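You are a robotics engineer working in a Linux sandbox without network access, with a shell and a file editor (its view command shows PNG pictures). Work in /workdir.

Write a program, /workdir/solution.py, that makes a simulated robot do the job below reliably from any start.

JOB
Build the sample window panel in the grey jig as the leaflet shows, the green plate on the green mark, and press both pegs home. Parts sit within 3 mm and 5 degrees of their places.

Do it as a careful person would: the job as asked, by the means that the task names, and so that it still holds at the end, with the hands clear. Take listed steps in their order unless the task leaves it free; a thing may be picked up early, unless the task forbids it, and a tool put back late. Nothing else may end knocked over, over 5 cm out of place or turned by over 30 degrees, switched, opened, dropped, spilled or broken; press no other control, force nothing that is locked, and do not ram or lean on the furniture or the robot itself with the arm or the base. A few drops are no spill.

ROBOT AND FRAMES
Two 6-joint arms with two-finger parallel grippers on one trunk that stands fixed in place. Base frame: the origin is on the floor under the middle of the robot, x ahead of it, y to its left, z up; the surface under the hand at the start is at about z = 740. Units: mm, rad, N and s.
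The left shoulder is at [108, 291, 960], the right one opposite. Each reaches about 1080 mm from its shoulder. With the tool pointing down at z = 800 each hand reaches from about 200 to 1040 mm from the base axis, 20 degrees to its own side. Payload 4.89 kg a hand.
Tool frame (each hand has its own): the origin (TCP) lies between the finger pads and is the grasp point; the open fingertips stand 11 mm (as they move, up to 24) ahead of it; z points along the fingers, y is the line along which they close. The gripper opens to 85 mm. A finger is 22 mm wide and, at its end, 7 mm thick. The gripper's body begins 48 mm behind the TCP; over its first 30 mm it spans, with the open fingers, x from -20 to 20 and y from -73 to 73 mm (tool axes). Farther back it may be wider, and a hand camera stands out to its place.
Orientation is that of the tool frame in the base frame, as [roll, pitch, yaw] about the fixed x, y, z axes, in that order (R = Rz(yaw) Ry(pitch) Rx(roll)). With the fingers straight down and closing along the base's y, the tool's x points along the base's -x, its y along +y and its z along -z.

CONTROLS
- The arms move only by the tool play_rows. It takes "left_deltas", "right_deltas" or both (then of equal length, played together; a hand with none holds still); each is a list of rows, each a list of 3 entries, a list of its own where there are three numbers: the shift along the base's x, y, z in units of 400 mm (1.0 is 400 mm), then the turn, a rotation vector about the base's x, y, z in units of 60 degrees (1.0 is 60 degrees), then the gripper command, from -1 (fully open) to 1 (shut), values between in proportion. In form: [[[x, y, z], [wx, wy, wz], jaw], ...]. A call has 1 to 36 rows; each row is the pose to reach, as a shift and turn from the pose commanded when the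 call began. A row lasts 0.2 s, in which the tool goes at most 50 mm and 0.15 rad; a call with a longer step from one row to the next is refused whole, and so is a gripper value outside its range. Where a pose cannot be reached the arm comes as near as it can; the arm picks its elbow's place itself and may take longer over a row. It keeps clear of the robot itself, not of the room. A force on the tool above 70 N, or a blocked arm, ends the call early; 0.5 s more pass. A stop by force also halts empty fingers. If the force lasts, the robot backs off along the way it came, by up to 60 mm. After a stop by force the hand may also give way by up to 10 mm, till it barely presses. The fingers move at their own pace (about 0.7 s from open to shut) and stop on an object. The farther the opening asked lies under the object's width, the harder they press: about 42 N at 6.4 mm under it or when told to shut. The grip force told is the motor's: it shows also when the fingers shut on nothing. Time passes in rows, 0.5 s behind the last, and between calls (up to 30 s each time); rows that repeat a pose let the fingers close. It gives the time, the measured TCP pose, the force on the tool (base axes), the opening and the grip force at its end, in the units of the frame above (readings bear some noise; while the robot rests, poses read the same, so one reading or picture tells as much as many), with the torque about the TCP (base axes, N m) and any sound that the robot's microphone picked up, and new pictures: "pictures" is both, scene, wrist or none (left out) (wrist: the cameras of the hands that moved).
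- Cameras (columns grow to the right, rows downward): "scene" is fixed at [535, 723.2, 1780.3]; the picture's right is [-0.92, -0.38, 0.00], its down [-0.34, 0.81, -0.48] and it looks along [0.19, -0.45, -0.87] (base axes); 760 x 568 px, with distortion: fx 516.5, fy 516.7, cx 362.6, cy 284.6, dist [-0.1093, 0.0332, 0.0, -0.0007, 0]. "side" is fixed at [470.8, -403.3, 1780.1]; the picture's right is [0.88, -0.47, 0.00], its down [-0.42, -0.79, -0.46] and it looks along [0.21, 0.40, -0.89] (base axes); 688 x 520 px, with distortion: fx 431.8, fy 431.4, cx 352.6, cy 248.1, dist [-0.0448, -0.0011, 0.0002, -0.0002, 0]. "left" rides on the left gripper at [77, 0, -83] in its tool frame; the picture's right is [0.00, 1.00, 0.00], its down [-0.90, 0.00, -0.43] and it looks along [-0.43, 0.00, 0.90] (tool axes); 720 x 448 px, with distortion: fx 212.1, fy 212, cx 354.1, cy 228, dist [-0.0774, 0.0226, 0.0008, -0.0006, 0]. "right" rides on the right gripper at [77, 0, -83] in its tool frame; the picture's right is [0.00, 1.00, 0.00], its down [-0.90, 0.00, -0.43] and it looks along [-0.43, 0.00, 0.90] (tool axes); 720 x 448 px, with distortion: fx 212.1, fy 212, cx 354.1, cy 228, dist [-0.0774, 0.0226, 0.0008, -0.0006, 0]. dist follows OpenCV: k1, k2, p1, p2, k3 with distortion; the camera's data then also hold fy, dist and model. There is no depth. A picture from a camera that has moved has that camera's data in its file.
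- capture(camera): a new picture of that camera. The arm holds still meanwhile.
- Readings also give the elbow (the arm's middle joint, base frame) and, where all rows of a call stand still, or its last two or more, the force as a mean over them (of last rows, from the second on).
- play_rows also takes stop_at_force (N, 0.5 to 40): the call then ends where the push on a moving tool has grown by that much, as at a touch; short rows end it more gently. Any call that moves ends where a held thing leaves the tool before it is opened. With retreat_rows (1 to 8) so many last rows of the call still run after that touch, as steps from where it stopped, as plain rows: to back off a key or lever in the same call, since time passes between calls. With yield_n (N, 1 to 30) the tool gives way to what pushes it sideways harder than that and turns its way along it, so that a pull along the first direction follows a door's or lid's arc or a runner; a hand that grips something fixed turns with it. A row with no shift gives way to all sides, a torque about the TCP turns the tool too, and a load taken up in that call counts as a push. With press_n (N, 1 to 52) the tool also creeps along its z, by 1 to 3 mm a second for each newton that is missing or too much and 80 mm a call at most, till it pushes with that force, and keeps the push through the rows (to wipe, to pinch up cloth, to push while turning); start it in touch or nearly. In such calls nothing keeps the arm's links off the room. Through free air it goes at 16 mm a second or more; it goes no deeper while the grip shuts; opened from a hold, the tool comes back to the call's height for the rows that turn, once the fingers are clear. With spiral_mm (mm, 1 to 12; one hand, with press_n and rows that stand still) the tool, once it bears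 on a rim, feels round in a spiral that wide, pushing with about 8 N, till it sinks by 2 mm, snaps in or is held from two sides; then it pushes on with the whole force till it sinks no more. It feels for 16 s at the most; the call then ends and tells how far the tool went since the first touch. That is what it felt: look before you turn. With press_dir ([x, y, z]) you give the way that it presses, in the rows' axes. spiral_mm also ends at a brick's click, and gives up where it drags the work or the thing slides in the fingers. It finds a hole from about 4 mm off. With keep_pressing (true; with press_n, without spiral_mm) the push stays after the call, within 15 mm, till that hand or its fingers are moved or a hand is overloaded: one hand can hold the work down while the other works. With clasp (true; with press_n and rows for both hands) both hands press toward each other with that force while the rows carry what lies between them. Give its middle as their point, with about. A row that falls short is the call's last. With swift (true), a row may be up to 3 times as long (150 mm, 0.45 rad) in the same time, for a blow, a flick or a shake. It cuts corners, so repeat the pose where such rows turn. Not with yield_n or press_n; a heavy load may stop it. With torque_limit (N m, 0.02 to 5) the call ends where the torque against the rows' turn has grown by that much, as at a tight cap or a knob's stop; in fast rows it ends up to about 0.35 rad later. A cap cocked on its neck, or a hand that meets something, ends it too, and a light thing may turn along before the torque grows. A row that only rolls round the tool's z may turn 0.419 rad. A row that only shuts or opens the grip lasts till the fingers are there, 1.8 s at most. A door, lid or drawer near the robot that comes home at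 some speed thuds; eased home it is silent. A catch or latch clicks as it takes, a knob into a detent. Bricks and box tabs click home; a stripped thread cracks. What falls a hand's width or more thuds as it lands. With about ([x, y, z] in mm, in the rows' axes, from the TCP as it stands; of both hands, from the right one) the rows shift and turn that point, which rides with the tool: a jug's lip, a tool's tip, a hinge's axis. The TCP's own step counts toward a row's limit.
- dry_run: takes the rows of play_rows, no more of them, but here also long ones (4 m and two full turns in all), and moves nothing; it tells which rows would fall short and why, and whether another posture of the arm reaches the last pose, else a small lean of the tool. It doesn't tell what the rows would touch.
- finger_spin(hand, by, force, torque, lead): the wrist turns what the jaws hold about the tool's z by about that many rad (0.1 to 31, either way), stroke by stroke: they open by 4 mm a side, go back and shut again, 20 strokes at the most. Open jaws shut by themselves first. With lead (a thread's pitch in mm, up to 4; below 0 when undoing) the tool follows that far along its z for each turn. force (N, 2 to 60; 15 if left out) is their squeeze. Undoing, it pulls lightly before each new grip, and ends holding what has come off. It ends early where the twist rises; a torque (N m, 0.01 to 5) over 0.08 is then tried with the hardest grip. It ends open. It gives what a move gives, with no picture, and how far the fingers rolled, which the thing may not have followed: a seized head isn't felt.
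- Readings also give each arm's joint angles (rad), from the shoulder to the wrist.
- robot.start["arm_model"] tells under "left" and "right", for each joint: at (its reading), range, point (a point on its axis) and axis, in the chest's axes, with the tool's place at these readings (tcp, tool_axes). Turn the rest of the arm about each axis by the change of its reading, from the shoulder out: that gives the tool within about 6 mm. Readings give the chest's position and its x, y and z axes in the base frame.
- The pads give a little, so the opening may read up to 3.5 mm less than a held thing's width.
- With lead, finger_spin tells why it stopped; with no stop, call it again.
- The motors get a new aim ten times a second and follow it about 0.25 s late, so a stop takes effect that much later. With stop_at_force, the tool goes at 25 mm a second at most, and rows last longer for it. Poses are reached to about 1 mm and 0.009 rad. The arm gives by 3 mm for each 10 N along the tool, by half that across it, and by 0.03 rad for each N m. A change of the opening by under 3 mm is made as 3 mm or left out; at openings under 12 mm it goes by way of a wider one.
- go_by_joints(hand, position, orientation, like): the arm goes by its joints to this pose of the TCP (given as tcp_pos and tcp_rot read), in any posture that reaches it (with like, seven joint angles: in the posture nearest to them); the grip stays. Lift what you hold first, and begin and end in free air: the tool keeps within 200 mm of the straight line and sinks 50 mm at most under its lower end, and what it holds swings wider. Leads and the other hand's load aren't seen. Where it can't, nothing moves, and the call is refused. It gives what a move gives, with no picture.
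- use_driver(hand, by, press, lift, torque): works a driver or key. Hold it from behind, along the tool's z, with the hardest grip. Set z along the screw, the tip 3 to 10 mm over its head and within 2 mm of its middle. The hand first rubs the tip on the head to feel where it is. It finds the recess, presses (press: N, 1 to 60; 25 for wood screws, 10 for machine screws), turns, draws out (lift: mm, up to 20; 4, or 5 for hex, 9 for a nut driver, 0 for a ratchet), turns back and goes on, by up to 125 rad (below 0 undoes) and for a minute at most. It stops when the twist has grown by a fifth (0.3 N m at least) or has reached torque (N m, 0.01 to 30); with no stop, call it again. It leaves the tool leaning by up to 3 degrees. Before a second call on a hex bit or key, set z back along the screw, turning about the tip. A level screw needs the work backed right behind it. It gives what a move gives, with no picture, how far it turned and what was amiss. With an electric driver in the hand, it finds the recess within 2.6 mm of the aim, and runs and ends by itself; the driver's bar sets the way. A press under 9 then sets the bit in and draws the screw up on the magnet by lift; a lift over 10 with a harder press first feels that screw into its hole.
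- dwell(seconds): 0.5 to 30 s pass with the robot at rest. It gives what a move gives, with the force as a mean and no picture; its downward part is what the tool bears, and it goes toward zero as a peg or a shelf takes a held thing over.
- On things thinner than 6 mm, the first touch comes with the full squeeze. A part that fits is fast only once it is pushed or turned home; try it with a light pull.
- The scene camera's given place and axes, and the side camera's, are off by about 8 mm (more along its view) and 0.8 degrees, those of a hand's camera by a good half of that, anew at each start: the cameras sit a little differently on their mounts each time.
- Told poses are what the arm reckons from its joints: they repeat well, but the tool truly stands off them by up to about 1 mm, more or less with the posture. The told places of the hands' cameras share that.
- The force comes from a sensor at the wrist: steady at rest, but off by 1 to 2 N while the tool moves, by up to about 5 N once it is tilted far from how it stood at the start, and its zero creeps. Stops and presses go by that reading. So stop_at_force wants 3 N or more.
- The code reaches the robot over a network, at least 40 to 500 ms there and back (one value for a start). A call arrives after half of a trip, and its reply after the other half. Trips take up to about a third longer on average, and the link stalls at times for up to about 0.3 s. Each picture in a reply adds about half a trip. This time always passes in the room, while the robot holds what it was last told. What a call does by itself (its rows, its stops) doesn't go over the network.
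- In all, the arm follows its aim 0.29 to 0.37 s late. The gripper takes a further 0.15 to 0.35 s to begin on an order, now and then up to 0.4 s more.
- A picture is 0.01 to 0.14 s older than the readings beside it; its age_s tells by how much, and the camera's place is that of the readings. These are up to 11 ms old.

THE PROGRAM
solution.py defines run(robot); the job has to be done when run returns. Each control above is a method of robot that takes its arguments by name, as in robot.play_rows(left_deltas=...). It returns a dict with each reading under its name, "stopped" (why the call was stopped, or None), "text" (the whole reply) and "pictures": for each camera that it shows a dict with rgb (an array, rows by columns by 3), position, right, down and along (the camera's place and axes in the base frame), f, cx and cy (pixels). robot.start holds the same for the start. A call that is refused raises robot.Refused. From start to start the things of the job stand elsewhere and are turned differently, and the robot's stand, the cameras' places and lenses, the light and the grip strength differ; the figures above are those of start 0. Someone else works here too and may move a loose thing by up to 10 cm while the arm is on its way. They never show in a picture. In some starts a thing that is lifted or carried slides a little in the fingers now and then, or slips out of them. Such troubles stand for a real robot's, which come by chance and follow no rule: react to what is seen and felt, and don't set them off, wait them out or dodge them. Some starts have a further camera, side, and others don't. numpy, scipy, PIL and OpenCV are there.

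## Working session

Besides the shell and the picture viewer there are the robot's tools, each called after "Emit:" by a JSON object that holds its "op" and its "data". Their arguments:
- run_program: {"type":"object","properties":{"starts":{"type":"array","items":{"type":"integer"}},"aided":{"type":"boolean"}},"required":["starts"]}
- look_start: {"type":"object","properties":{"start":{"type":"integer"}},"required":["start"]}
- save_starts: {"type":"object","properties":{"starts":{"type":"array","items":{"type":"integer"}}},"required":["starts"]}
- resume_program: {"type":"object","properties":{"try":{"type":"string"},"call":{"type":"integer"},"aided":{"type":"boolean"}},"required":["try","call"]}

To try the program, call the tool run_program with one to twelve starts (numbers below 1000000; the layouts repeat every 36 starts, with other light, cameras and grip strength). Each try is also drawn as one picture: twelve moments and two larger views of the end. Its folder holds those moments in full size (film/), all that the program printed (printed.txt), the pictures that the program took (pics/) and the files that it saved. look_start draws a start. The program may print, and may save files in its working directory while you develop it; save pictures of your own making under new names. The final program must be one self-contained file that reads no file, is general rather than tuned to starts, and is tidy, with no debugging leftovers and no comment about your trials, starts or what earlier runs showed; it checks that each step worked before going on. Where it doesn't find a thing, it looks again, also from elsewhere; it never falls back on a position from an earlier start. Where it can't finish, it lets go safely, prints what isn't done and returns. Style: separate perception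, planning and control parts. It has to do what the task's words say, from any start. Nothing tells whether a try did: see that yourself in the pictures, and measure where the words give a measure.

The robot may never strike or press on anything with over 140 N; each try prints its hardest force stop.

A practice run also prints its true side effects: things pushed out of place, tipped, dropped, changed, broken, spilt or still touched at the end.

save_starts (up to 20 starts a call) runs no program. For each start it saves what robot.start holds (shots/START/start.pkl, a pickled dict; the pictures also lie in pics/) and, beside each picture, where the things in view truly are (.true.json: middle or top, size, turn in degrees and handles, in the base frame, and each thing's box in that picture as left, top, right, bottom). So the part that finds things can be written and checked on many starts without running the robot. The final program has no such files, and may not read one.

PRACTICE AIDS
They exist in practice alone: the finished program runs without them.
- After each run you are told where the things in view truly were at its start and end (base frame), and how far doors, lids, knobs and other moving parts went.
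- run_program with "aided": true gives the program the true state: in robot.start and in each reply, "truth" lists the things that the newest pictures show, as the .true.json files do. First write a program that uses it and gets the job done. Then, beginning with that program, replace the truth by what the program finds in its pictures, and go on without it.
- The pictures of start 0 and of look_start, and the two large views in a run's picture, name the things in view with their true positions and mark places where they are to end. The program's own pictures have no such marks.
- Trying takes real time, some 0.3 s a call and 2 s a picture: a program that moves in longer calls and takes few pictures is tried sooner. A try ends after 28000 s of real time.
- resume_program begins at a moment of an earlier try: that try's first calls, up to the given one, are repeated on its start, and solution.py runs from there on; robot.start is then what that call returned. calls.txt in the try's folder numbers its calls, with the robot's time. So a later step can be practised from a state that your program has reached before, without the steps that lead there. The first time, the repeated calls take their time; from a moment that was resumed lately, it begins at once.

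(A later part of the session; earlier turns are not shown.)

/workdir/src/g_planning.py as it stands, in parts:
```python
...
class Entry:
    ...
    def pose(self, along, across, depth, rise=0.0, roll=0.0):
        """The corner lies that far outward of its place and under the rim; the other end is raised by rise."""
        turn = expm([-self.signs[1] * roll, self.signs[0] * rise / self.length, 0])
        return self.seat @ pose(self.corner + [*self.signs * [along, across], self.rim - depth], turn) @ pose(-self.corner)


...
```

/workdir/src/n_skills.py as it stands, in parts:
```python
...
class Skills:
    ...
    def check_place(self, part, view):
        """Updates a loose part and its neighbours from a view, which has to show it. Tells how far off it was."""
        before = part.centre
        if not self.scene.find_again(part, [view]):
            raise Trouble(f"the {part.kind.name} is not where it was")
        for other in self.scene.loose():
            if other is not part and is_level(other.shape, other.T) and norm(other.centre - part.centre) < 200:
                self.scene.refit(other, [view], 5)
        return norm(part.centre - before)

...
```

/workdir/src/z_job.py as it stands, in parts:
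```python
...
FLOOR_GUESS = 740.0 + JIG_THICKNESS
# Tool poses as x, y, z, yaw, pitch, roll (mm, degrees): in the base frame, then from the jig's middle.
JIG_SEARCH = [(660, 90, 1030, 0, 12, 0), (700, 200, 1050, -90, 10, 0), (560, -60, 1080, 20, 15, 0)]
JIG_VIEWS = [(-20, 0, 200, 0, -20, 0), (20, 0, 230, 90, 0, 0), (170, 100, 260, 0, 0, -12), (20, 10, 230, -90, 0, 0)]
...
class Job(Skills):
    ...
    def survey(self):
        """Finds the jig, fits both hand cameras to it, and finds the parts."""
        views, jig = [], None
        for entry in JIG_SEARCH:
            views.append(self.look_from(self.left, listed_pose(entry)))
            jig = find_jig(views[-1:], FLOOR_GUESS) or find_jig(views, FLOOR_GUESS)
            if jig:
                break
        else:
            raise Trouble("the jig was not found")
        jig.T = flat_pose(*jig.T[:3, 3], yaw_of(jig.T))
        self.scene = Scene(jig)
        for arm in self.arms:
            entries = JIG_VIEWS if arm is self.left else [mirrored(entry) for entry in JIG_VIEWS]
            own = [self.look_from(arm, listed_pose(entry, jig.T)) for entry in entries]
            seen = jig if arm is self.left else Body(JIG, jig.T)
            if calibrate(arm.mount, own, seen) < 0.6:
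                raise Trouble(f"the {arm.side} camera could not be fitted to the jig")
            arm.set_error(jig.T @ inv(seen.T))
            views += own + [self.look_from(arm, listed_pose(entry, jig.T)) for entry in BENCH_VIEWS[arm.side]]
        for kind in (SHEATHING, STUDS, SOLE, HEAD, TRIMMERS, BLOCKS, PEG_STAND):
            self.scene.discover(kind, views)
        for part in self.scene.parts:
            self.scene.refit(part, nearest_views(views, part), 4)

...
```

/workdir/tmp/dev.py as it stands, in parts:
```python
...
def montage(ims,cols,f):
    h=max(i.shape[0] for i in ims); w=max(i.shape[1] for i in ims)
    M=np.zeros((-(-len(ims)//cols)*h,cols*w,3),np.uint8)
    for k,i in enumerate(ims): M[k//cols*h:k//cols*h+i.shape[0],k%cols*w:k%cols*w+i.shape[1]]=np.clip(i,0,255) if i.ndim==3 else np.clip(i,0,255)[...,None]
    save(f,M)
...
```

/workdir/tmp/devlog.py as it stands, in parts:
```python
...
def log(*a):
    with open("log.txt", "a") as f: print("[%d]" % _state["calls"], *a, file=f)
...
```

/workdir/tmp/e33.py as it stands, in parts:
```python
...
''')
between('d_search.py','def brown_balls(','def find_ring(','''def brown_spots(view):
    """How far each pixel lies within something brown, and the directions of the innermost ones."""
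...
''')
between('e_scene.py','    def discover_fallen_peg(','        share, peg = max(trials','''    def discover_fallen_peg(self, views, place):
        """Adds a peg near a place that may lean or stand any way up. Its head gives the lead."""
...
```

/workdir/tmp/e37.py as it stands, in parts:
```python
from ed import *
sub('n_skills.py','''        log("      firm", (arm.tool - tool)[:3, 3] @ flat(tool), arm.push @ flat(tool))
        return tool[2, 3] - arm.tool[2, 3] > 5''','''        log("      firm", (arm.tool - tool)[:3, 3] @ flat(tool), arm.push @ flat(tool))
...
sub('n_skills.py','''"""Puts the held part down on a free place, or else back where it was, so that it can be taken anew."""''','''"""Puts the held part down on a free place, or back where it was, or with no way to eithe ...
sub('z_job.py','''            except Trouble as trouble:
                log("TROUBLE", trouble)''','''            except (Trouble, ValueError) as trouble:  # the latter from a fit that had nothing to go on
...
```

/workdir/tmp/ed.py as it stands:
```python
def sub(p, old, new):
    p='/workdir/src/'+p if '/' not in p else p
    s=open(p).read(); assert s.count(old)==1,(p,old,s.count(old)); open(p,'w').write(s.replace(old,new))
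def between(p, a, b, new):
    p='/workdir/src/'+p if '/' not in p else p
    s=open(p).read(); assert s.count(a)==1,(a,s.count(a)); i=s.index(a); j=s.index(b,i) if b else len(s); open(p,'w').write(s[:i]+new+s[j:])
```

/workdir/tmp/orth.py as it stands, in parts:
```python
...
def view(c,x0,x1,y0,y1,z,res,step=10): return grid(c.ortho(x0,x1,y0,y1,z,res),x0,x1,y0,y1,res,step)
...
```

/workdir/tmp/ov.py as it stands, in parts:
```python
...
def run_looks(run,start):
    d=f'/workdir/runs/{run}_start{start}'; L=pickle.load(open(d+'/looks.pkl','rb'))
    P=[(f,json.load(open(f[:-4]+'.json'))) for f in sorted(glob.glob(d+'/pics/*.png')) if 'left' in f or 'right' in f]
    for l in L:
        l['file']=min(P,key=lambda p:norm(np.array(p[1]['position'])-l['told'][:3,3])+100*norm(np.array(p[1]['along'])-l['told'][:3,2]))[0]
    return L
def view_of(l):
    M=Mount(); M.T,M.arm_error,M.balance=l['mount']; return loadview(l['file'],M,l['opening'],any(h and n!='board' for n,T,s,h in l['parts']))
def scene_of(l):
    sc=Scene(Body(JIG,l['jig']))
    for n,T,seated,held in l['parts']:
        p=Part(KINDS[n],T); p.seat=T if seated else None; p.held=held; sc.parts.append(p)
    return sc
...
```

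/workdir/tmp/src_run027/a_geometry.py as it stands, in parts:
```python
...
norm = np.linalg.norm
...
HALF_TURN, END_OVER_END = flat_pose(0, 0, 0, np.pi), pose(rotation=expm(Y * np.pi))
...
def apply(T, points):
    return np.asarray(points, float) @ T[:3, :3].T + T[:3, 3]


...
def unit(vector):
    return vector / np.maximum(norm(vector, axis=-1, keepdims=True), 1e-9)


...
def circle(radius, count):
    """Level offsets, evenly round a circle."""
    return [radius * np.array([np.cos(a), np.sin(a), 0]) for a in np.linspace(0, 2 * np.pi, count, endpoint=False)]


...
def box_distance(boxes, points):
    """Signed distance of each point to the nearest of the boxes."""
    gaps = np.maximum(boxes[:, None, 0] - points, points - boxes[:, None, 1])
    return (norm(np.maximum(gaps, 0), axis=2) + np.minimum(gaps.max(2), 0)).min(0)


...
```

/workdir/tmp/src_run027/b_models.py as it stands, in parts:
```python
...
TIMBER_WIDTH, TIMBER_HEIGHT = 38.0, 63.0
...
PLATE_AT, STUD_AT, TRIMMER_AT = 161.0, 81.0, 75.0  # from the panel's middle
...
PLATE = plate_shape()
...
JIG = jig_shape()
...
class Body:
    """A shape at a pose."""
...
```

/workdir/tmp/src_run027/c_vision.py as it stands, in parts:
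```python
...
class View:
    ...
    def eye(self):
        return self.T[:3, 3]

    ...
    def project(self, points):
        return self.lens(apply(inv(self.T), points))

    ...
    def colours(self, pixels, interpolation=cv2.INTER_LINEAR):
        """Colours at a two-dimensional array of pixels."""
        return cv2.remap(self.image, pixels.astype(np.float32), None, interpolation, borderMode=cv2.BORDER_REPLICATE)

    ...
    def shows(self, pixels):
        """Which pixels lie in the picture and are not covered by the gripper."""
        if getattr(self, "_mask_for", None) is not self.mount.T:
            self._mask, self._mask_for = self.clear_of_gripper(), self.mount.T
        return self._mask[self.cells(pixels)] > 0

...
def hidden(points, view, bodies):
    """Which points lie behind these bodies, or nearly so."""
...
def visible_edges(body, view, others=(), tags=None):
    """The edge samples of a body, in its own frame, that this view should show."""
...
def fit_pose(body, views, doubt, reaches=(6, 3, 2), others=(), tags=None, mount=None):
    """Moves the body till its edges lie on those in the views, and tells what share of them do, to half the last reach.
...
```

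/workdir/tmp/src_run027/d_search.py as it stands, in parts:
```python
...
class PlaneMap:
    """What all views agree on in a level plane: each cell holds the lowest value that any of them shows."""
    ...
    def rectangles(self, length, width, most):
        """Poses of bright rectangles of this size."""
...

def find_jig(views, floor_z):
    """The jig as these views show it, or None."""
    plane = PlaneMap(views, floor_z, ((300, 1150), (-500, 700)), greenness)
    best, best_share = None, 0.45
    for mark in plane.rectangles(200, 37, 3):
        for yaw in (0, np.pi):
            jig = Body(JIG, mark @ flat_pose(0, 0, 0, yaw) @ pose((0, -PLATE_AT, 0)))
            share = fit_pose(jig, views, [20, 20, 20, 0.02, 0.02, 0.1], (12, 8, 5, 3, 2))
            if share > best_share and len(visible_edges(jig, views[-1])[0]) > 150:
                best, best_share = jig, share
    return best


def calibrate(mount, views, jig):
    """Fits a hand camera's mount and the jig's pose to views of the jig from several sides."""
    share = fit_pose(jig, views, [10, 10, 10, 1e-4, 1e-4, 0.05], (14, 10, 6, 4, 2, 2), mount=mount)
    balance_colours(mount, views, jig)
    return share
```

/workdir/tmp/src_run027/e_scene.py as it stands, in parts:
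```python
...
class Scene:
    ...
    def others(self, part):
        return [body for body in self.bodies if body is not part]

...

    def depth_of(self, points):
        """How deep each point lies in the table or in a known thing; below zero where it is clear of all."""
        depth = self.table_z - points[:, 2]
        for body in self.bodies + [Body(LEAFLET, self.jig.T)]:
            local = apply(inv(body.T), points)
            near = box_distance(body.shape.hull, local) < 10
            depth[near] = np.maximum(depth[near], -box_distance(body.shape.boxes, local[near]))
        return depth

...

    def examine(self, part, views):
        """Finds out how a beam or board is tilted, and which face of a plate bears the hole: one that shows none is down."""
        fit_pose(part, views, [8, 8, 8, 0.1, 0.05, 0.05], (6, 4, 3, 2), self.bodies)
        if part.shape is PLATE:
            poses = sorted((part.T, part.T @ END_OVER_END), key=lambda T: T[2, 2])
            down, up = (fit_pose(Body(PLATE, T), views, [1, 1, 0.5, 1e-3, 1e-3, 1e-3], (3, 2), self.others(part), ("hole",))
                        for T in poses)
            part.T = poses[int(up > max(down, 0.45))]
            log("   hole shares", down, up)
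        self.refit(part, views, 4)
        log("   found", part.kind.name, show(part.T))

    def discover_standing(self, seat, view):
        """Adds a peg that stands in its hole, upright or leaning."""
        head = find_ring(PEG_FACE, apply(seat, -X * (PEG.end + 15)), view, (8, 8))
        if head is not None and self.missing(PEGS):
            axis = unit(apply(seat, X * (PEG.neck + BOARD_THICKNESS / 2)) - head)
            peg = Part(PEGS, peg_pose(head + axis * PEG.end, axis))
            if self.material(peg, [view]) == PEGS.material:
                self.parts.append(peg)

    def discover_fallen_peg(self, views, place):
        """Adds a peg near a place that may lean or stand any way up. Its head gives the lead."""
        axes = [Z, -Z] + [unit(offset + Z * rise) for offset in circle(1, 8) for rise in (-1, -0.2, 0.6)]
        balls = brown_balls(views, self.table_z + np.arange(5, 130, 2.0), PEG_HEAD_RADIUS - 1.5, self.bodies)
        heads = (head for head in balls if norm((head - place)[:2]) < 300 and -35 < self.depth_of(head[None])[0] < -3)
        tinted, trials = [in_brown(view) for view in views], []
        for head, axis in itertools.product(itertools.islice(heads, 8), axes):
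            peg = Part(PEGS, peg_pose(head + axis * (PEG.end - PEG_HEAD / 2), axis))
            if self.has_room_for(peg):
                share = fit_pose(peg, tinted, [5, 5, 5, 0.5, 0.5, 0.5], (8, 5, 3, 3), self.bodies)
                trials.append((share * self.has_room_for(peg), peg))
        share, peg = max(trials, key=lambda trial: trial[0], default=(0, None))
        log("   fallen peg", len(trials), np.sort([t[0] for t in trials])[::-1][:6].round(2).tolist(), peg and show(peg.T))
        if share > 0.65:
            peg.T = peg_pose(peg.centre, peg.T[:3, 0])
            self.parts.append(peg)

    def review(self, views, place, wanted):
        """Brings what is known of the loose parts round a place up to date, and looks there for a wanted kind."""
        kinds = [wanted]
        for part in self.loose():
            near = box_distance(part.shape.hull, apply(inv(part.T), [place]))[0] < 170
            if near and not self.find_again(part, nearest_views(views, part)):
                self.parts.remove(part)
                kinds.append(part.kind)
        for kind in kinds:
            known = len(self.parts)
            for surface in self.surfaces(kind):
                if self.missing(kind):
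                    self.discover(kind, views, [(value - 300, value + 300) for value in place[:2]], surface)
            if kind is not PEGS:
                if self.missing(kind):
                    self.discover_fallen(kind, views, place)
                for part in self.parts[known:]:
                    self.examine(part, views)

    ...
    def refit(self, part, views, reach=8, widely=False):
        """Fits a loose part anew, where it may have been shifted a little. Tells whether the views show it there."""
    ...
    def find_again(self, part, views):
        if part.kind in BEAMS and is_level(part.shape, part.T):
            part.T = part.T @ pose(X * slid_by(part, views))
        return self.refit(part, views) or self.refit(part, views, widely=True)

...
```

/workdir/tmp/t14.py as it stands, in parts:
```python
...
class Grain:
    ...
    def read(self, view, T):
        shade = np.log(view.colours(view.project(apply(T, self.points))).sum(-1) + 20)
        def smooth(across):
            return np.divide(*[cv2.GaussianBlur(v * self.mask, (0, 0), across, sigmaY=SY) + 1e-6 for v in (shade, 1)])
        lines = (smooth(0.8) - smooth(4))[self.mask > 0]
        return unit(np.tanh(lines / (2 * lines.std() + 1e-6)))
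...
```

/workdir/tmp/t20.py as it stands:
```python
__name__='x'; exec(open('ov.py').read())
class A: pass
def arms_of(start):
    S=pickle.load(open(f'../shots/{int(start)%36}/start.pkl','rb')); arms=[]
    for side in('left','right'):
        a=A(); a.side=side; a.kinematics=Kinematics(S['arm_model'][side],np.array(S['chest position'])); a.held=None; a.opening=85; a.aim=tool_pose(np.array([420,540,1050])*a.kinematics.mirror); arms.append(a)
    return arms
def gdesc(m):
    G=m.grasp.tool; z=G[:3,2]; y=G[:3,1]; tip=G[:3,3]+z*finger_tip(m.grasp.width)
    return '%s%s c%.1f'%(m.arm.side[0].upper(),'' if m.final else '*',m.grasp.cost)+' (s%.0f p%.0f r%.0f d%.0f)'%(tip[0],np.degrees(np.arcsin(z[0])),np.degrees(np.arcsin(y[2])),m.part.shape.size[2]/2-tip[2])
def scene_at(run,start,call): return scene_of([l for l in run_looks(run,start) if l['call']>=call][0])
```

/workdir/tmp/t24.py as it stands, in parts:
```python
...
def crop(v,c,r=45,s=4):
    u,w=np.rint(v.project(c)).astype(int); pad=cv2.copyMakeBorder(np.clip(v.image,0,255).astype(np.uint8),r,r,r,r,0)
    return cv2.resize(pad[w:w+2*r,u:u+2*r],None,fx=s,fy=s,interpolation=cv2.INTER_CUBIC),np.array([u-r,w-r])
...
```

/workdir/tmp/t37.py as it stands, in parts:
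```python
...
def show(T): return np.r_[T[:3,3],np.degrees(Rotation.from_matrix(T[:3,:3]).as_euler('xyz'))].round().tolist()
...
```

```bash
cd /workdir/tmp && python3 - <<'E'
from ed import *
between('d_search.py','def find_jig(','def calibrate(','''def find_jig(view, floor_z):
    """The jig as a view shows it, or None. Its green mark gives the lead."""
    marks = PlaneMap([view], floor_z, ((300, 1150), (-500, 700)), greenness).rectangles(200, 37, 3)
    best, best_share = None, 0.78
    for mark, turn, offset in itertools.product(marks, (np.eye(4), HALF_TURN), [np.zeros(3)] + circle(7, 4) + circle(14, 4)):
        jig = Body(JIG, mark @ turn @ pose(offset - Y * PLATE_AT))
        share = fit_pose(jig, [view], [20, 20, 20, 0.02, 0.02, 0.1], (12, 8, 5, 3, 2))
        if share > best_share and len(visible_edges(jig, view)[0]) > 150:
            best, best_share = jig, share
    return best


''')
sub('z_job.py','jig = find_jig(views[-1:], FLOOR_GUESS) or find_jig(views, FLOOR_GUESS)','jig = find_jig(views[-1], FLOOR_GUESS)')
sub('z_job.py','JIG_SEARCH = [(660, 90, 1030, 0, 12, 0), (700, 200, 1050, -90, 10, 0), (560, -60, 1080, 20, 15, 0)]',
 'JIG_SEARCH = [(660, 90, 1030, 0, 12, 0), (700, 200, 1050, -90, 10, 0), (560, -60, 1080, 20, 15, 0),\n              (720, 0, 1010, 0, 0, 0), (620, 180, 1000, -20, 5, 0)]')
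E
./sum.sh 028 27 | head -40; grep -n "hole shares" ../runs/028_start27/log.txt
```

```text
== 27
[43] HARNESS DROP 1 1 [623.5 499.8 847.2 -0.2 -0.4 179.1]
[56] fallen sole plate 0.7 [623.4 467.0 772.3 -58.5 0.0 174.6]
[56] found sole plate [623.4 467.0 772.3 -121.4 -0.0 -5.3]
[56] fallen stud 0.9 [605.7 412.7 775.2 14.7 -0.0 -5.3]
[56] found stud [605.7 412.7 775.2 14.7 -0.0 -5.3]
[59] move sole plate L* c8.2 (s0 p34 r90 d32) [619.0 469.0 773.5 -121.9 0.0 -5.4]
[71] move sole plate L* c5.7 (s0 p34 r0 d28) [395.5 109.3 859.8 136.4 89.6 138.4]
[96] HARNESS DROP 3 4 [630.8 -45.7 821.1 -13.6 -2.4 0.1]
[110] found head plate [629.0 -50.9 789.9 0.0 0.0 0.0]
[150] TROUBLE the stud is not where it was
[383] watch 1.8 1.8 [ 3.1 0.1 1.5 -22.6] [ 3.1 0. -2.6 5.9] CHANGED
[404] HARNESS DROP 1 2 [673.6 -219.9 862.5 -0.0 0.0 -0.0]
[417] found board [673.4 -219.9 776.9 0.0 0.0 0.1]
[449] move peg L* c0.0 (s-14 p10 r0 d20) [764.8 653.8 749.3 0.0 10.0 -166.0]
[517] TROUBLE the peg did not find the plate's hole
[581] TROUBLE the peg did not find the plate's hole
[645] TROUBLE the peg did not find the plate's hole
[709] TROUBLE the peg did not find the plate's hole
[773] TROUBLE the peg did not find the plate's hole
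[837] TROUBLE the peg did not find the plate's hole
[852] TROUBLE the board is not home
[937] TROUBLE the peg did not find the plate's hole
[1001] TROUBLE the peg did not find the plate's hole
[1016] TROUBLE the board is not home
[1101] TROUBLE the peg did not find the plate's hole
14:[56]    hole shares 0.8888888888888888 0.7916666666666666
37:[110]    hole shares 0.0 1.0
```

```bash
cd /workdir/tmp && sed -n 1,36p ../runs/028_start27/log.txt | cut -c1-190; python3 ov.py 028 27 56 59 71 84 && echo ok
```

```text
[34] right error [-2.4, -0.19, 0.02, 0.0, 0.0, 0.07] mounts [3.22, 1.92, 3.07, -0.33, 0.49, -0.38] [1.42, -1.84, 2.57, 0.06, -0.01, -0.04]
[34] jig [629.13, 110.26, 758.45, 0.0, -0.0, -0.01] [('boar', [674.0, -220.0], 0), ('stud', [607.0, 432.0], -4), ('stud', [635.0, 351.0], -1), ('sole', [624.0, 500.0], 179), ('head', [524.0,
[37]     refit sole plate True [0.98, 0.71] [-0.1  0.2  0. ] [ 0.   0.  -0.9]
[37] move sole plate L c0.0 (s0 p0 r0 d28) [624.08, 499.95, 771.95, 0.0, 0.0, 179.04]
[39]     refit sole plate True [0.97, 0.67] [ 0.2 -0.1  0. ] [ 0.   0.  -0.1]
[41]    gripped 38.0 32.1 [ 0.5 -0.4  0.4]
[43] HARNESS DROP 1 1 [623.51, 499.8, 847.26, -0.21, -0.46, 179.11]
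[43] TROUBLE the sole plate has been dropped
[56]     refit stud False [0.5, 0.61] [0. 0. 0.] [0. 0. 0.]
[56]     refit stud False [0.46, 0.25, 0.35, 0.29, 0.5, 0.41, 0.38, 0.53, 0.61, 0.61, 0.61, 0.6, 0.61, 0.47, 0.4, 0.48] [0. 0. 0.] [0. 0. 0.]
[56]     refit stud True [0.99, 0.77] [0.1 0.5 0. ] [0.  0.  1.3]
[56]     refit head plate True [0.99, 0.79] [-1.7 -1.6  0. ] [ 0.   0.  -1.9]
[56]    fallen sole plate 0.78 [623.45, 467.09, 772.3, -58.55, 0.02, 174.69]
[56]    hole shares 0.8888888888888888 0.7916666666666666
[56]    found sole plate [623.46, 467.08, 772.31, -121.45, -0.02, -5.3]
[56]    fallen stud 0.91 [605.79, 412.79, 775.29, 14.77, -0.05, -5.35]
[56]    found stud [605.79, 412.79, 775.29, 14.77, -0.05, -5.35]
[59]     refit sole plate True [1.0] [-4.6 -1.9  0.7] [-8.1  1.   2.3]
[59] move sole plate L* c8.2 (s0 p34 r90 d32) [619.06, 469.03, 773.54, -121.91, 0.06, -5.42]
[61]     refit sole plate True [0.98] [1.3 1.2 0. ] [-5.2  0.5 -2.2]
[63]    gripped 63.2 31.8 [0.1 0.3 0.3]
[67]    set down off(part axes) [-4.3 -0.1  0.1] mrad [-2.9 -0.3 -5.7] [ 0.2 -0.7  0.3]
[71]     refit sole plate True [0.74] [ 0.6 -1.   1.4] [-33.5   4.2   3.8]
[71] move sole plate L* c5.7 (s0 p34 r0 d28) [395.54, 109.3, 859.84, 136.49, 89.68, 138.4]
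[73]     refit sole plate True [0.61] [-0.6  0.8  0.1] [21.1 -5.6 -3.1]
[75]    gripped 38.0 31.7 [ 1.1 -0.4 -0.2]
[79]    set down off(part axes) [0.2 0.  0.5] mrad [-1.3  0.4 -4.1] [-0.3 -0.8  0.1]
[87]     refit head plate True [1.0, 0.76] [ 0.1 -1.5  0. ] [0.  0.  2.8]
[87] move head plate L c0.0 (s0 p0 r0 d28) [524.45, 604.01, 771.95, 0.0, 0.0, 21.98]
[89]     refit head plate True [0.97, 0.71] [-0.3  0.1  0. ] [0.  0.  0.2]
[91]    gripped 38.0 32.1 [ 0.  -0.3  0.2]
[95]       watch 2.01 2.01 [-0.1  0.5  0.1  8.4] [-0.1  0.6 -0.3  3.5] 
[96] HARNESS DROP 3 4 [630.81, -45.79, 821.18, -13.61, -2.44, 0.15]
[96] TROUBLE the head plate has been dropped
[110]     refit board True [0.99] [-0.2  0.1  0. ] [ 0.   0.  -0.7]
[110]     refit trimmer True [0.99] [-0.3  0.2  0. ] [0.  0.  2.3]
ok
```

View /workdir/tmp/a.png

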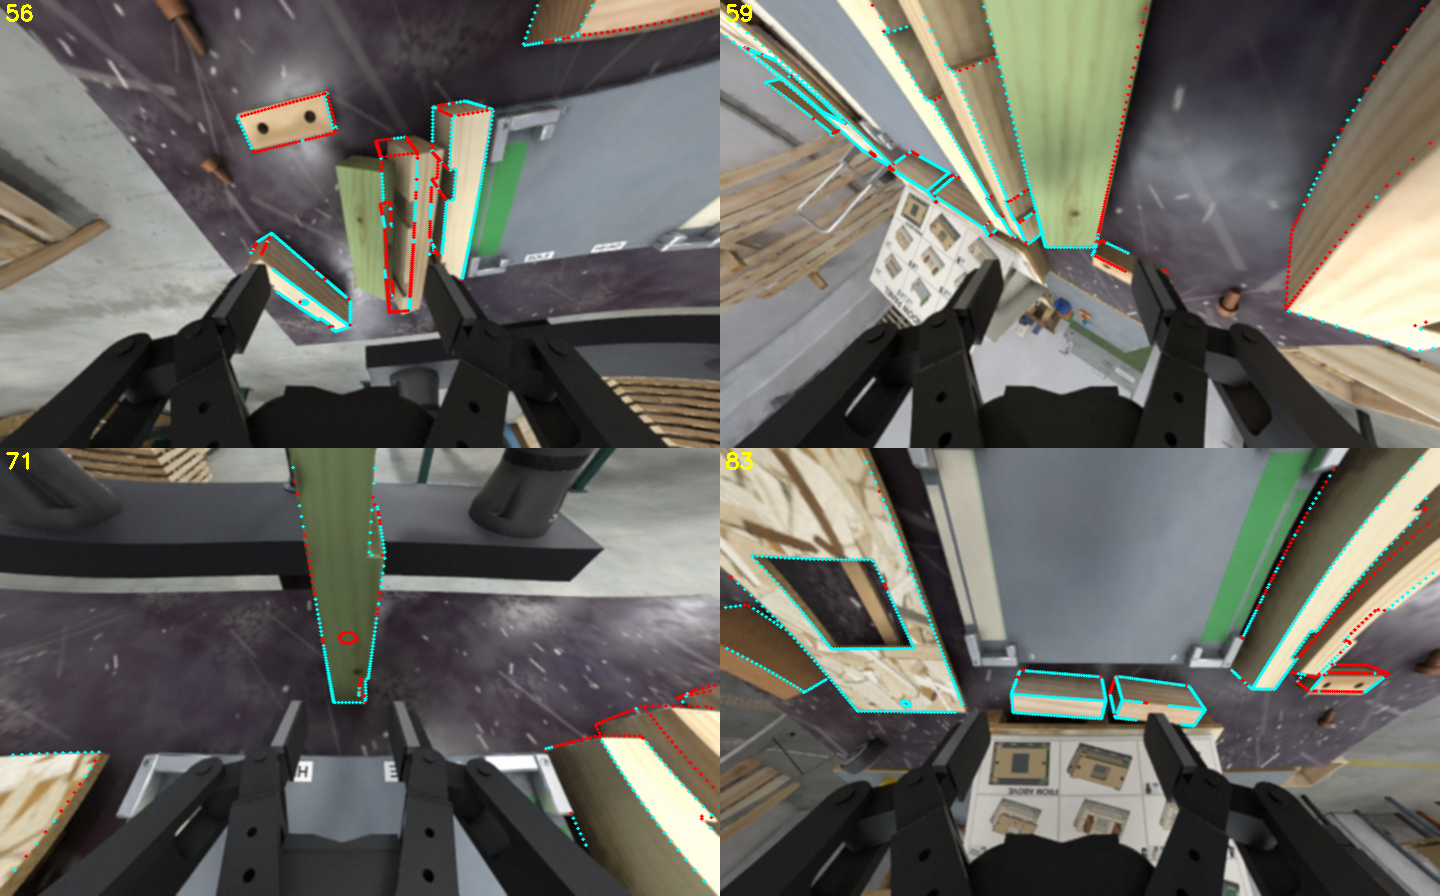

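```bash
cd /workdir/tmp && cat dev.py | head -40; cat > t45.py <<'E'
__name__='x'; exec(open('t24.py').read())
import glob,os
def hole_shade(T,view,others):
    mouth=apply(T,Z*TIMBER_HEIGHT/2)
    facing=unit(view.eye-mouth)@T[:3,2]
    inner=apply(T,np.array(circle(2.5,8))+Z*TIMBER_HEIGHT/2); outer=apply(T,np.array(circle(12,8))+Z*TIMBER_HEIGHT/2)
    pts=np.r_[inner,outer]; px=view.project(pts)
    if facing<0.25 or not view.shows(px).all() or hidden(pts,view,others).any(): return None
    c=view.colours(px[None])[0].sum(1)
    return np.median(c[:8])/np.median(c[8:]),facing,norm(view.eye-mouth)
if __name__=='x' and 'all' in sys.argv:
  R=[]
  for d in sorted(glob.glob('/workdir/runs/02[3478]_start*')):
    if not os.path.exists(d+'/looks.pkl'): continue
    run,st=d[14:].split('_start')
    L=run_looks(run,st)
    for l in L[:45]:
        sc=scene_of(l); P=[p for p in sc.parts if p.shape is PLATE and not p.held and not p.seated]
        if not P: continue
        v=view_of(l)
        for p in P:
            for k,T in enumerate((p.T,p.T@END_OVER_END)):
                r=hole_shade(T,v,sc.others(p))
                if r and r[2]<450: R.append((run,st,l['call'],p.kind.name[:4],k,*r))
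  pickle.dump(R,open('holes.pkl','wb'))
  A=np.array([r[4:] for r in R])
  for lo,hi in((0,200),(200,300),(300,450)):
    for f0,f1 in((.25,.45),(.45,.7),(.7,1.01)):
      m=(A[:,3]>=lo)&(A[:,3]<hi)&(A[:,2]>=f0)&(A[:,2]<f1)&(A[:,0]==0)
      if m.any(): print(lo,hi,f0,f1,m.sum(),np.percentile(A[m,1],[0,10,50,90,97,100]).round(2).tolist())
  for r in R:
    if r[4]==1 or (r[5]>0.6 and r[7]<300): print(r[:5],np.round(r[5:],2).tolist())
E
time python3 t45.py all 2>&1 | cut -c1-150 | head -90
```

```text
import glob,json,pickle,sys,time
for _f in sorted(glob.glob('/workdir/src/[a-y]_*.py')): exec(compile(open(_f).read(),_f,'exec'))
_state={}; _dbg=[]
def log(*a):
    if "-v" in sys.argv: print(*a)
np.set_printoptions(precision=2,suppress=True,linewidth=170)
CAM_IN_TOOL=pose([77,0,-83],np.array([[0,1,0],[-np.cos(0.4451),0,-np.sin(0.4451)],[-np.sin(0.4451),0,np.cos(0.4451)]]).T)
def loadview(png,mount,opening=85.,held=False):
    p=json.load(open(png[:-4]+'.json')); p['rgb']=cv2.imread(png)[...,::-1].copy()
    v=View(p,mount,None,gripper_boxes(opening)[:2 if held else None]); v.name=png
    if 'left' in png or 'right' in png: v.told_tool=v.told@inv(CAM_IN_TOOL)
    return v
def save(f,rgb): cv2.imwrite(f,np.ascontiguousarray(np.clip(rgb,0,255).astype(np.uint8)[...,::-1]))
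def overlay(v,bodies,others=None,s=2,mask=True,reach=2):
    im=np.clip(cv2.resize(v.image,None,fx=s,fy=s,interpolation=cv2.INTER_CUBIC),0,255).astype(np.uint8)
    if mask:
        m=cv2.resize(v.clear_of_gripper(),None,fx=s,fy=s,interpolation=cv2.INTER_NEAREST)
        cv2.drawContours(im,cv2.findContours(m,cv2.RETR_LIST,cv2.CHAIN_APPROX_NONE)[0],-1,(0,90,255),1)
    for b in bodies:
        m=match_edges(b,v,reach,bodies if others is None else others)
        if not m: continue
        e,_=edge_errors(b,m)
        for p,ee,w in zip(v.project(apply(b.T,m['points'])),e,m['weight']):
            cv2.circle(im,tuple(np.rint(((p+.5)*s-.5)*16).astype(int)),18,(0,255,255) if abs(ee)<1 and w>.15 else (255,0,0),-1,cv2.LINE_AA,4)
    return im
def montage(ims,cols,f):
    h=max(i.shape[0] for i in ims); w=max(i.shape[1] for i in ims)
    M=np.zeros((-(-len(ims)//cols)*h,cols*w,3),np.uint8)
    for k,i in enumerate(ims): M[k//cols*h:k//cols*h+i.shape[0],k%cols*w:k%cols*w+i.shape[1]]=np.clip(i,0,255) if i.ndim==3 else np.clip(i,0,255)[...,None]
    save(f,M)
def show(T): return np.r_[T[:3,3],np.degrees(Rotation.from_matrix(T[:3,:3]).as_euler('xyz'))]
def edge_report(b,views,others=(),tags=None):
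    """mean offset in mm (outward +) of each straight edge"""
    D={}
    for v in views:
        m=match_edges(b,v,3,others,tags)
        if not m: continue
        e,J=edge_errors(b,m)
        for p,t,g,ee,w,j in zip(m['points'],m['tangents'],m['tags'],e,m['weight'],J):
            if w<.3 or g in('upright',): continue
0 200 0.25 0.45 9 [0.27, 0.28, 0.3, 0.45, 0.83, 0.99]
0 200 0.45 0.7 33 [0.22, 0.23, 0.27, 0.34, 0.98, 1.01]
0 200 0.7 1.01 300 [0.07, 0.13, 0.2, 0.3, 0.35, 1.13]
200 300 0.25 0.45 2 [0.28, 0.28, 0.28, 0.28, 0.28, 0.28]
200 300 0.45 0.7 19 [0.17, 0.19, 0.24, 0.99, 1.04, 1.07]
200 300 0.7 1.01 27 [0.09, 0.19, 0.24, 1.0, 1.01, 1.01]
300 450 0.25 0.45 1 [0.24, 0.24, 0.24, 0.24, 0.24, 0.24]
300 450 0.45 0.7 51 [0.14, 0.17, 0.22, 0.52, 0.99, 1.02]
300 450 0.7 1.01 24 [0.17, 0.2, 0.96, 1.03, 1.1, 1.25]
('027', '72', 69, 'head', 0) [1.0, 0.84, 144.36]
('027', '76', 66, 'head', 0) [1.01, 0.86, 140.71]
('027', '76', 71, 'head', 0) [1.0, 0.75, 294.82]
('027', '76', 79, 'head', 0) [1.01, 0.88, 250.9]
('027', '84', 42, 'head', 0) [0.98, 0.56, 145.13]
('027', '86', 39, 'sole', 0) [0.98, 0.83, 129.19]
('027', '86', 46, 'sole', 0) [1.02, 0.69, 299.5]
('027', '86', 48, 'sole', 0) [0.95, 0.69, 298.99]
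('027', '86', 50, 'sole', 0) [0.98, 0.69, 299.23]
('027', '86', 52, 'sole', 0) [1.07, 0.69, 299.85]
('028', '26', 39, 'sole', 0) [1.13, 0.86, 141.99]
('028', '27', 71, 'sole', 0) [1.01, 0.65, 156.69]
('028', '27', 73, 'sole', 0) [0.99, 0.43, 131.73]
('028', '27', 104, 'sole', 0) [1.0, 0.71, 299.23]
('028', '27', 106, 'sole', 0) [1.01, 0.92, 230.62]
('028', '27', 117, 'sole', 0) [1.01, 0.9, 177.7]
('028', '27', 119, 'sole', 0) [1.05, 0.83, 138.29]
real	0m25.650s
user	0m20.979s
sys	0m1.075s
```

```bash
cd /workdir/tmp && python3 - <<'E'
from ed import *
sub('d_search.py','def find_jig(view, floor_z):','''def shows_hole(T, view, bodies):
    """1 if the top of a plate at T is dark where its hole belongs, -1 if it is not, 0 if the view cannot tell."""
    points = apply(T, np.array(circle(2.5, 8) + circle(12, 8)) + Z * TIMBER_HEIGHT / 2)
    pixels = view.project(points)
    if unit(view.eye - points[0]) @ T[:3, 2] < 0.25 or not view.shows(pixels).all() or hidden(points, view, bodies).any():
        return 0
    shades = view.colours(pixels[None])[0].sum(1)
    return 1 if np.median(shades[:8]) < 0.7 * np.median(shades[8:]) else -1


def find_jig(view, floor_z):''')
between('e_scene.py','    def examine(','    def discover_standing(','''    def find_hole(self, part, views):
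        """Turns the pose of a plate over if the views speak for its hole being on the other face. Tells whether they do."""
        top, bottom = (sum(shows_hole(T, view, self.others(part)) for view in views) for T in (part.T, part.T @ END_OVER_END))
        turned = part.shape is PLATE and bottom > top
        if turned:
            part.T = part.T @ END_OVER_END
            log("   turned over", top, bottom)
        return turned

    def examine(self, part, views):
        """Finds out how a beam or board that has fallen is tilted."""
        fit_pose(part, views, [8, 8, 8, 0.1, 0.05, 0.05], (6, 4, 3, 2), self.bodies)
        self.find_hole(part, views)
        self.refit(part, views, 4)
        log("   found", part.kind.name, show(part.T))

''')
sub('e_scene.py','''                kinds.append(part.kind)
''','''                kinds.append(part.kind)
            elif near:
                self.find_hole(part, views)
''')
sub('n_skills.py','if not self.scene.find_again(part, [view]):','if not self.scene.find_again(part, [view]) or self.scene.find_hole(part, [view]):')
E
./sum.sh 028 19 24 25 29 | grep -E "==|peg" | cut -c1-120 | head -90; for r in 023 024 027; do grep -h "TROUBLE.*slipped" ../runs/${r}_*/log.txt | sed 's/.*the \(.*\) has slipped.*/\1/' | sort | uniq -c | tr '\n' ' '; echo; done
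```

```text
== 19
[383] move peg L* c0.1 (s-14 p10 r-0 d20) [877.3 713.9 748.9 0.0 10.0 -160.7]
[437] peg height -0.8
[439] move peg L* c2.9 (s-21 p-25 r0 d15) [1042.8 445.1 748.9 0.0 10.0 150.0]
[461] fallen peg 144 [0.5 0.5 0.5 0.5 0.5 0.5] [1160.0 586.9 747.2 1.9 4.3 -93.7]
[477] TROUBLE a peg was not found
[493] fallen peg 139 [0.4 0.4 0.4 0.4 0.4 0.4] [929.1 175.5 785.9 -11.1 -14.2 -87.6]
[509] TROUBLE a peg was not found
[525] fallen peg 143 [0.6 0.6 0.6 0.5 0.5 0.5] [1158.2 632.1 748.2 -5.4 20.5 79.9]
[525] TROUBLE no hand can take the peg
[538] TROUBLE no hand can take the peg
[551] fallen peg 148 [0.7 0.7 0.7 0.6 0.6 0.6] [1158.1 481.7 750.7 -9.8 -37.1 134.1]
[551] TROUBLE no hand can take the peg
[565] fallen peg 166 [0.7 0.7 0.7 0.7 0.6 0.6] [1154.2 678.5 752.3 -51.1 -36.9 -135.4]
[565] TROUBLE no hand can take the peg
[578] TROUBLE no hand can take the peg
[588] TROUBLE no hand can take the peg
[598] TROUBLE no hand can take the peg
[610] TROUBLE no hand can take the peg
[620] TROUBLE no hand can take the peg
[630] TROUBLE no hand can take the peg
== 24
[486] peg height 0.0
[514] move peg L* c7.5 (s7 p10 r9 d13) [715.1 91.7 766.8 0.0 10.0 179.5]
[516] TROUBLE the peg is not where it was
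[532] move peg L* c7.5 (s7 p10 r9 d13) [715.2 92.0 766.8 0.0 10.0 179.8]
[534] TROUBLE the peg is not where it was
[550] move peg L* c7.5 (s7 p10 r9 d13) [715.3 92.0 766.8 0.0 10.0 178.8]
[552] TROUBLE the peg is not where it was
[569] move peg L* c7.5 (s7 p10 r9 d13) [715.2 91.8 766.8 0.0 10.0 179.4]
[571] TROUBLE the peg is not where it was
[587] move peg L* c7.5 (s7 p10 r9 d13) [715.2 91.5 766.8 0.0 10.0 178.1]
[589] TROUBLE the peg is not where it was
[605] move peg L* c7.5 (s7 p10 r9 d13) [714.7 92.0 766.8 0.0 10.0 179.4]
[607] TROUBLE the peg is not where it was
[624] move peg L* c7.5 (s7 p10 r9 d13) [715.1 92.1 766.8 0.0 10.0 -179.8]
[626] TROUBLE the peg is not where it was
[642] move peg L* c7.5 (s7 p10 r9 d13) [714.9 91.5 766.8 0.0 10.0 179.0]
[644] TROUBLE the peg is not where it was
[660] move peg L* c7.5 (s7 p10 r9 d13) [715.2 91.8 766.8 0.0 10.0 179.8]
[662] TROUBLE the peg is not where it was
[679] move peg L* c7.5 (s7 p10 r9 d13) [715.0 91.6 766.8 0.0 10.0 178.6]
[681] TROUBLE the peg is not where it was
[697] move peg L* c7.5 (s7 p10 r9 d13) [715.4 91.9 766.8 0.0 10.0 179.3]
[699] TROUBLE the peg is not where it was
== 25
[445] fallen peg 144 [0.5 0.5 0.5 0.5 0.5 0.5] [974.7 285.9 789.8 -1.1 -13.1 95.3]
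[460] TROUBLE a peg was not found
[479] fallen peg 137 [0.6 0.5 0.5 0.5 0.5 0.5] [979.7 175.2 787.1 0.8 -5.4 90.8]
[494] TROUBLE a peg was not found
[513] fallen peg 32 [0.5 0.5 0.4 0.4 0.4 0.4] [681.9 162.1 802.7 44.0 82.6 -133.6]
[523] TROUBLE the peg is not where it was
[542] fallen peg 155 [0.6 0.5 0.5 0.5 0.5 0.5] [872.8 -270.3 743.6 -14.4 4.9 98.5]
[557] TROUBLE a peg was not found
[574] fallen peg 172 [0.6 0.5 0.5 0.5 0.5 0.5] [870.0 -269.7 746.2 -17.9 4.7 99.9]
[589] TROUBLE a peg was not found
[606] fallen peg 163 [0.5 0.5 0.5 0.5 0.4 0.4] [892.5 -274.6 756.3 -1.3 43.4 51.1]
[616] TROUBLE the peg is not where it was
[635] fallen peg 172 [0.6 0.5 0.5 0.5 0.5 0.5] [871.5 -173.9 743.7 16.9 3.5 -100.8]
[650] TROUBLE a peg was not found
[667] fallen peg 164 [0.6 0.6 0.5 0.5 0.5 0.5] [872.0 -268.6 767.3 1.0 -0.2 100.0]
[682] TROUBLE a peg was not found
[699] fallen peg 173 [0.5 0.5 0.4 0.4 0.4 0.4] [877.2 -276.0 777.6 -16.4 -44.6 142.6]
[709] TROUBLE the peg is not where it was
[728] fallen peg 164 [0.6 0.5 0.5 0.5 0.5 0.4] [870.6 -173.5 744.5 2.8 2.2 -104.0]
[743] TROUBLE a peg was not found
[760] fallen peg 172 [0.6 0.5 0.5 0.5 0.5 0.5] [871.7 -268.4 768.2 0.5 -1.0 100.7]
[775] TROUBLE a peg was not found
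[792] fallen peg 173 [0.5 0.4 0.4 0.4 0.4 0.4] [877.0 -276.1 777.9 -8.3 -44.6 140.8]
[802] TROUBLE the peg is not where it was
== 29
[434] peg height 0.7
[440] move peg L c1.4 (s-8 p45 r0 d13) [967.6 619.4 748.3 -0.0 10.0 69.9]
[463] fallen peg 180 [0.6 0.6 0.5 0.5 0.5 0.5] [872.0 -267.2 766.8 -3.1 0.0 99.4]
[479] TROUBLE a peg was not found
[493] fallen peg 163 [0.6 0.5 0.5 0.5 0.5 0.5] [876.6 -269.4 762.7 -14.2 12.0 84.8]
[509] TROUBLE a peg was not found
[523] fallen peg 172 [0.6 0.5 0.5 0.4 0.4 0.4] [873.4 -268.9 763.9 -13.0 6.9 96.8]
[539] TROUBLE a peg was not found
[553] fallen peg 172 [0.6 0.6 0.5 0.5 0.5 0.5] [890.1 -270.8 758.5 -9.3 27.8 77.7]
[569] TROUBLE a peg was not found
[583] fallen peg 163 [0.5 0.5 0.5 0.5 0.4 0.4] [869.0 -171.4 750.6 -1.9 4.8 -102.3]
[599] TROUBLE a peg was not found
[613] fallen peg 170 [0.6 0.6 0.5 0.5 0.5 0.5] [873.0 -267.4 765.6 -4.0 1.0 100.2]
[615] TROUBLE the peg is not where it was
[630] fallen peg 181 [0.5 0.5 0.4 0.4 0.4 0.4] [871.9 -268.9 766.4 -16.7 0.5 102.6]
[646] TROUBLE a peg was not found
[660] fallen peg 171 [0.6 0.5 0.5 0.5 0.5 0.5] [871.8 -268.1 766.2 -0.7 -6.3 101.6]
[676] TROUBLE a peg was not found
[690] fallen peg 190 [0.5 0.5 0.5 0.5 0.4 0.4] [871.1 -270.1 770.0 -4.3 -24.6 109.6]
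      2 head plate       2 insulation block       1 peg       2 stud       1 trimmer 
      1 board       2 head plate       5 insulation block       2 peg       1 sole plate       1 stud       2 trimmer 
      2 insulation block       2 stud       6 trimmer 
```

```bash
cd /workdir/tmp && for s in 25 29 19 24; do echo == $s; grep -nE "HARNESS DROP" ../runs/028_start$s/log.txt | tail -1 | cut -c1-150; done; python3 - <<'E'
import sys; sys.argv=['x']
__name__='x'; exec(open('t24.py').read())
ims=[]
for s,c0,P in ((25,430,(730,287,850)),(29,448,(737,-35,850)),(19,446,(1063,406,750)),(24,510,(714,91,767))):
    L=[l for l in run_looks('028',s) if l['call']>=c0]; n=0
    for l in L:
        v=view_of(l); P=np.array(P,float)
        if v.shows(v.project(P[None]))[0] and norm(v.eye-P)<330:
            a,o=crop(v,P,35,4); cv2.putText(a,f"{s}/{l['call']}",(5,20),0,.6,(255,255,0),2); ims.append(a); n+=1
            if n==5: break
    while n<5: ims.append(np.zeros((280,280,3),np.uint8)); n+=1
montage(ims,5,'a.png')
E
```

```text
== 25
251:[427] HARNESS DROP 2 11 [728.81, 272.15, 907.8, -66.02, 89.82, -6.1]
== 29
286:[447] HARNESS DROP 3 3 [742.52, -28.56, 861.76, 41.75, 89.9, 101.77]
== 19
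249:[445] HARNESS DROP 2 3 [936.35, 422.45, 864.72, -0.65, 9.26, 146.24]
== 24
288:[499] HARNESS DROP 2 19 [682.76, 23.93, 905.55, 65.88, 79.45, -77.49]
```

View /workdir/tmp/a.png

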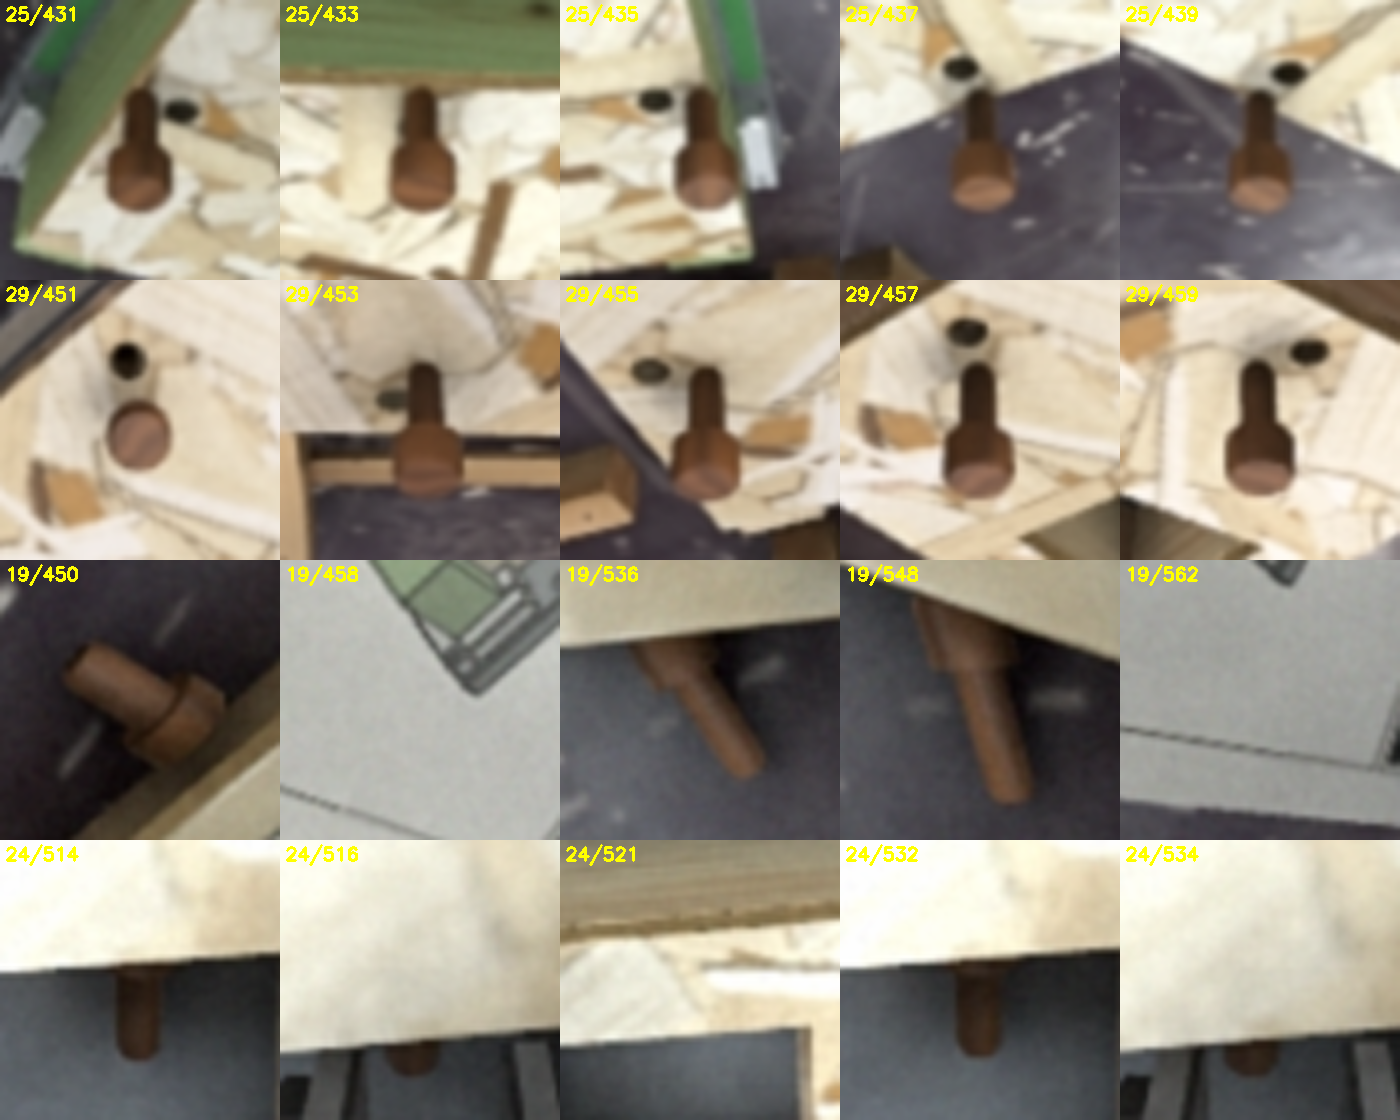

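```bash
cd /workdir/tmp && cat t31.py; python3 - <<'E'
from ed import *
sub('e_scene.py','''    def depth_of(self, points):
        """How deep each point lies in the table or in a known thing; below zero where it is clear of all."""''','''    def depth_of(self, points, within=10):
        """How deep each point lies in the table or in a known thing that is within reach; below zero where it is clear of all."""''')
sub('e_scene.py','near = box_distance(body.shape.hull, local) < 10','near = box_distance(body.shape.hull, local) < within')
sub('e_scene.py','-35 < self.depth_of(head[None])[0] < -3)','-42 < self.depth_of(head[None], 50)[0] < -3)')
E
python3 t31.py 028/25/431 028/29/451 -v 2>&1 | cut -c1-170
```

```text
"""general peg finder on ring views: RUN START FIRSTCALL ..."""
__name__='x'; exec(open('t24.py').read())
sys.argv.append('-v'); ims=[]
for a in [x for x in sys.argv[1:] if '/' in x]:
    run,s,c=a.split('/'); L=[l for l in run_looks(run,s) if l['call']>=int(c)][:6]; V=[view_of(l) for l in L]; sc=scene_of(L[0])
    place=(V[0].mount.arm_error@V[0].told_tool)[:3,3]
    sc.parts=[p for p in sc.parts if not(p.kind is PEGS and not p.seated and norm(p.centre[:2]-place[:2])<120)]
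    n=len(sc.parts); t=time.time(); print(a,[l['call'] for l in L],place[:2].round()); sc.discover_fallen_peg(V,place); print('   %.0fs'%(time.time()-t))
    for p in sc.parts[n:]:
        for v in V:
            if not v.shows(v.project(p.centre[None]))[0]: continue
            im,o=crop(v,p.centre,35,3); draw(in_brown(v),p,im,o,3,sc.others(p)); ims.append(im)
if ims: montage(ims,6,'a.png')
028/25/431 [431, 433, 435, 437, 439, 442] [843. 332.]
   fallen peg 159 [0.92, 0.63, 0.57, 0.56, 0.56, 0.56] [729.59 287.77 849.74 -19.47  89.17 153.45]
   15s
028/29/451 [451, 453, 455, 457, 459, 461] [742. -28.]
   fallen peg 180 [0.95, 0.61, 0.59, 0.58, 0.58, 0.56] [738.37 -34.93 848.83 116.95  89.04 -64.28]
   18s
```

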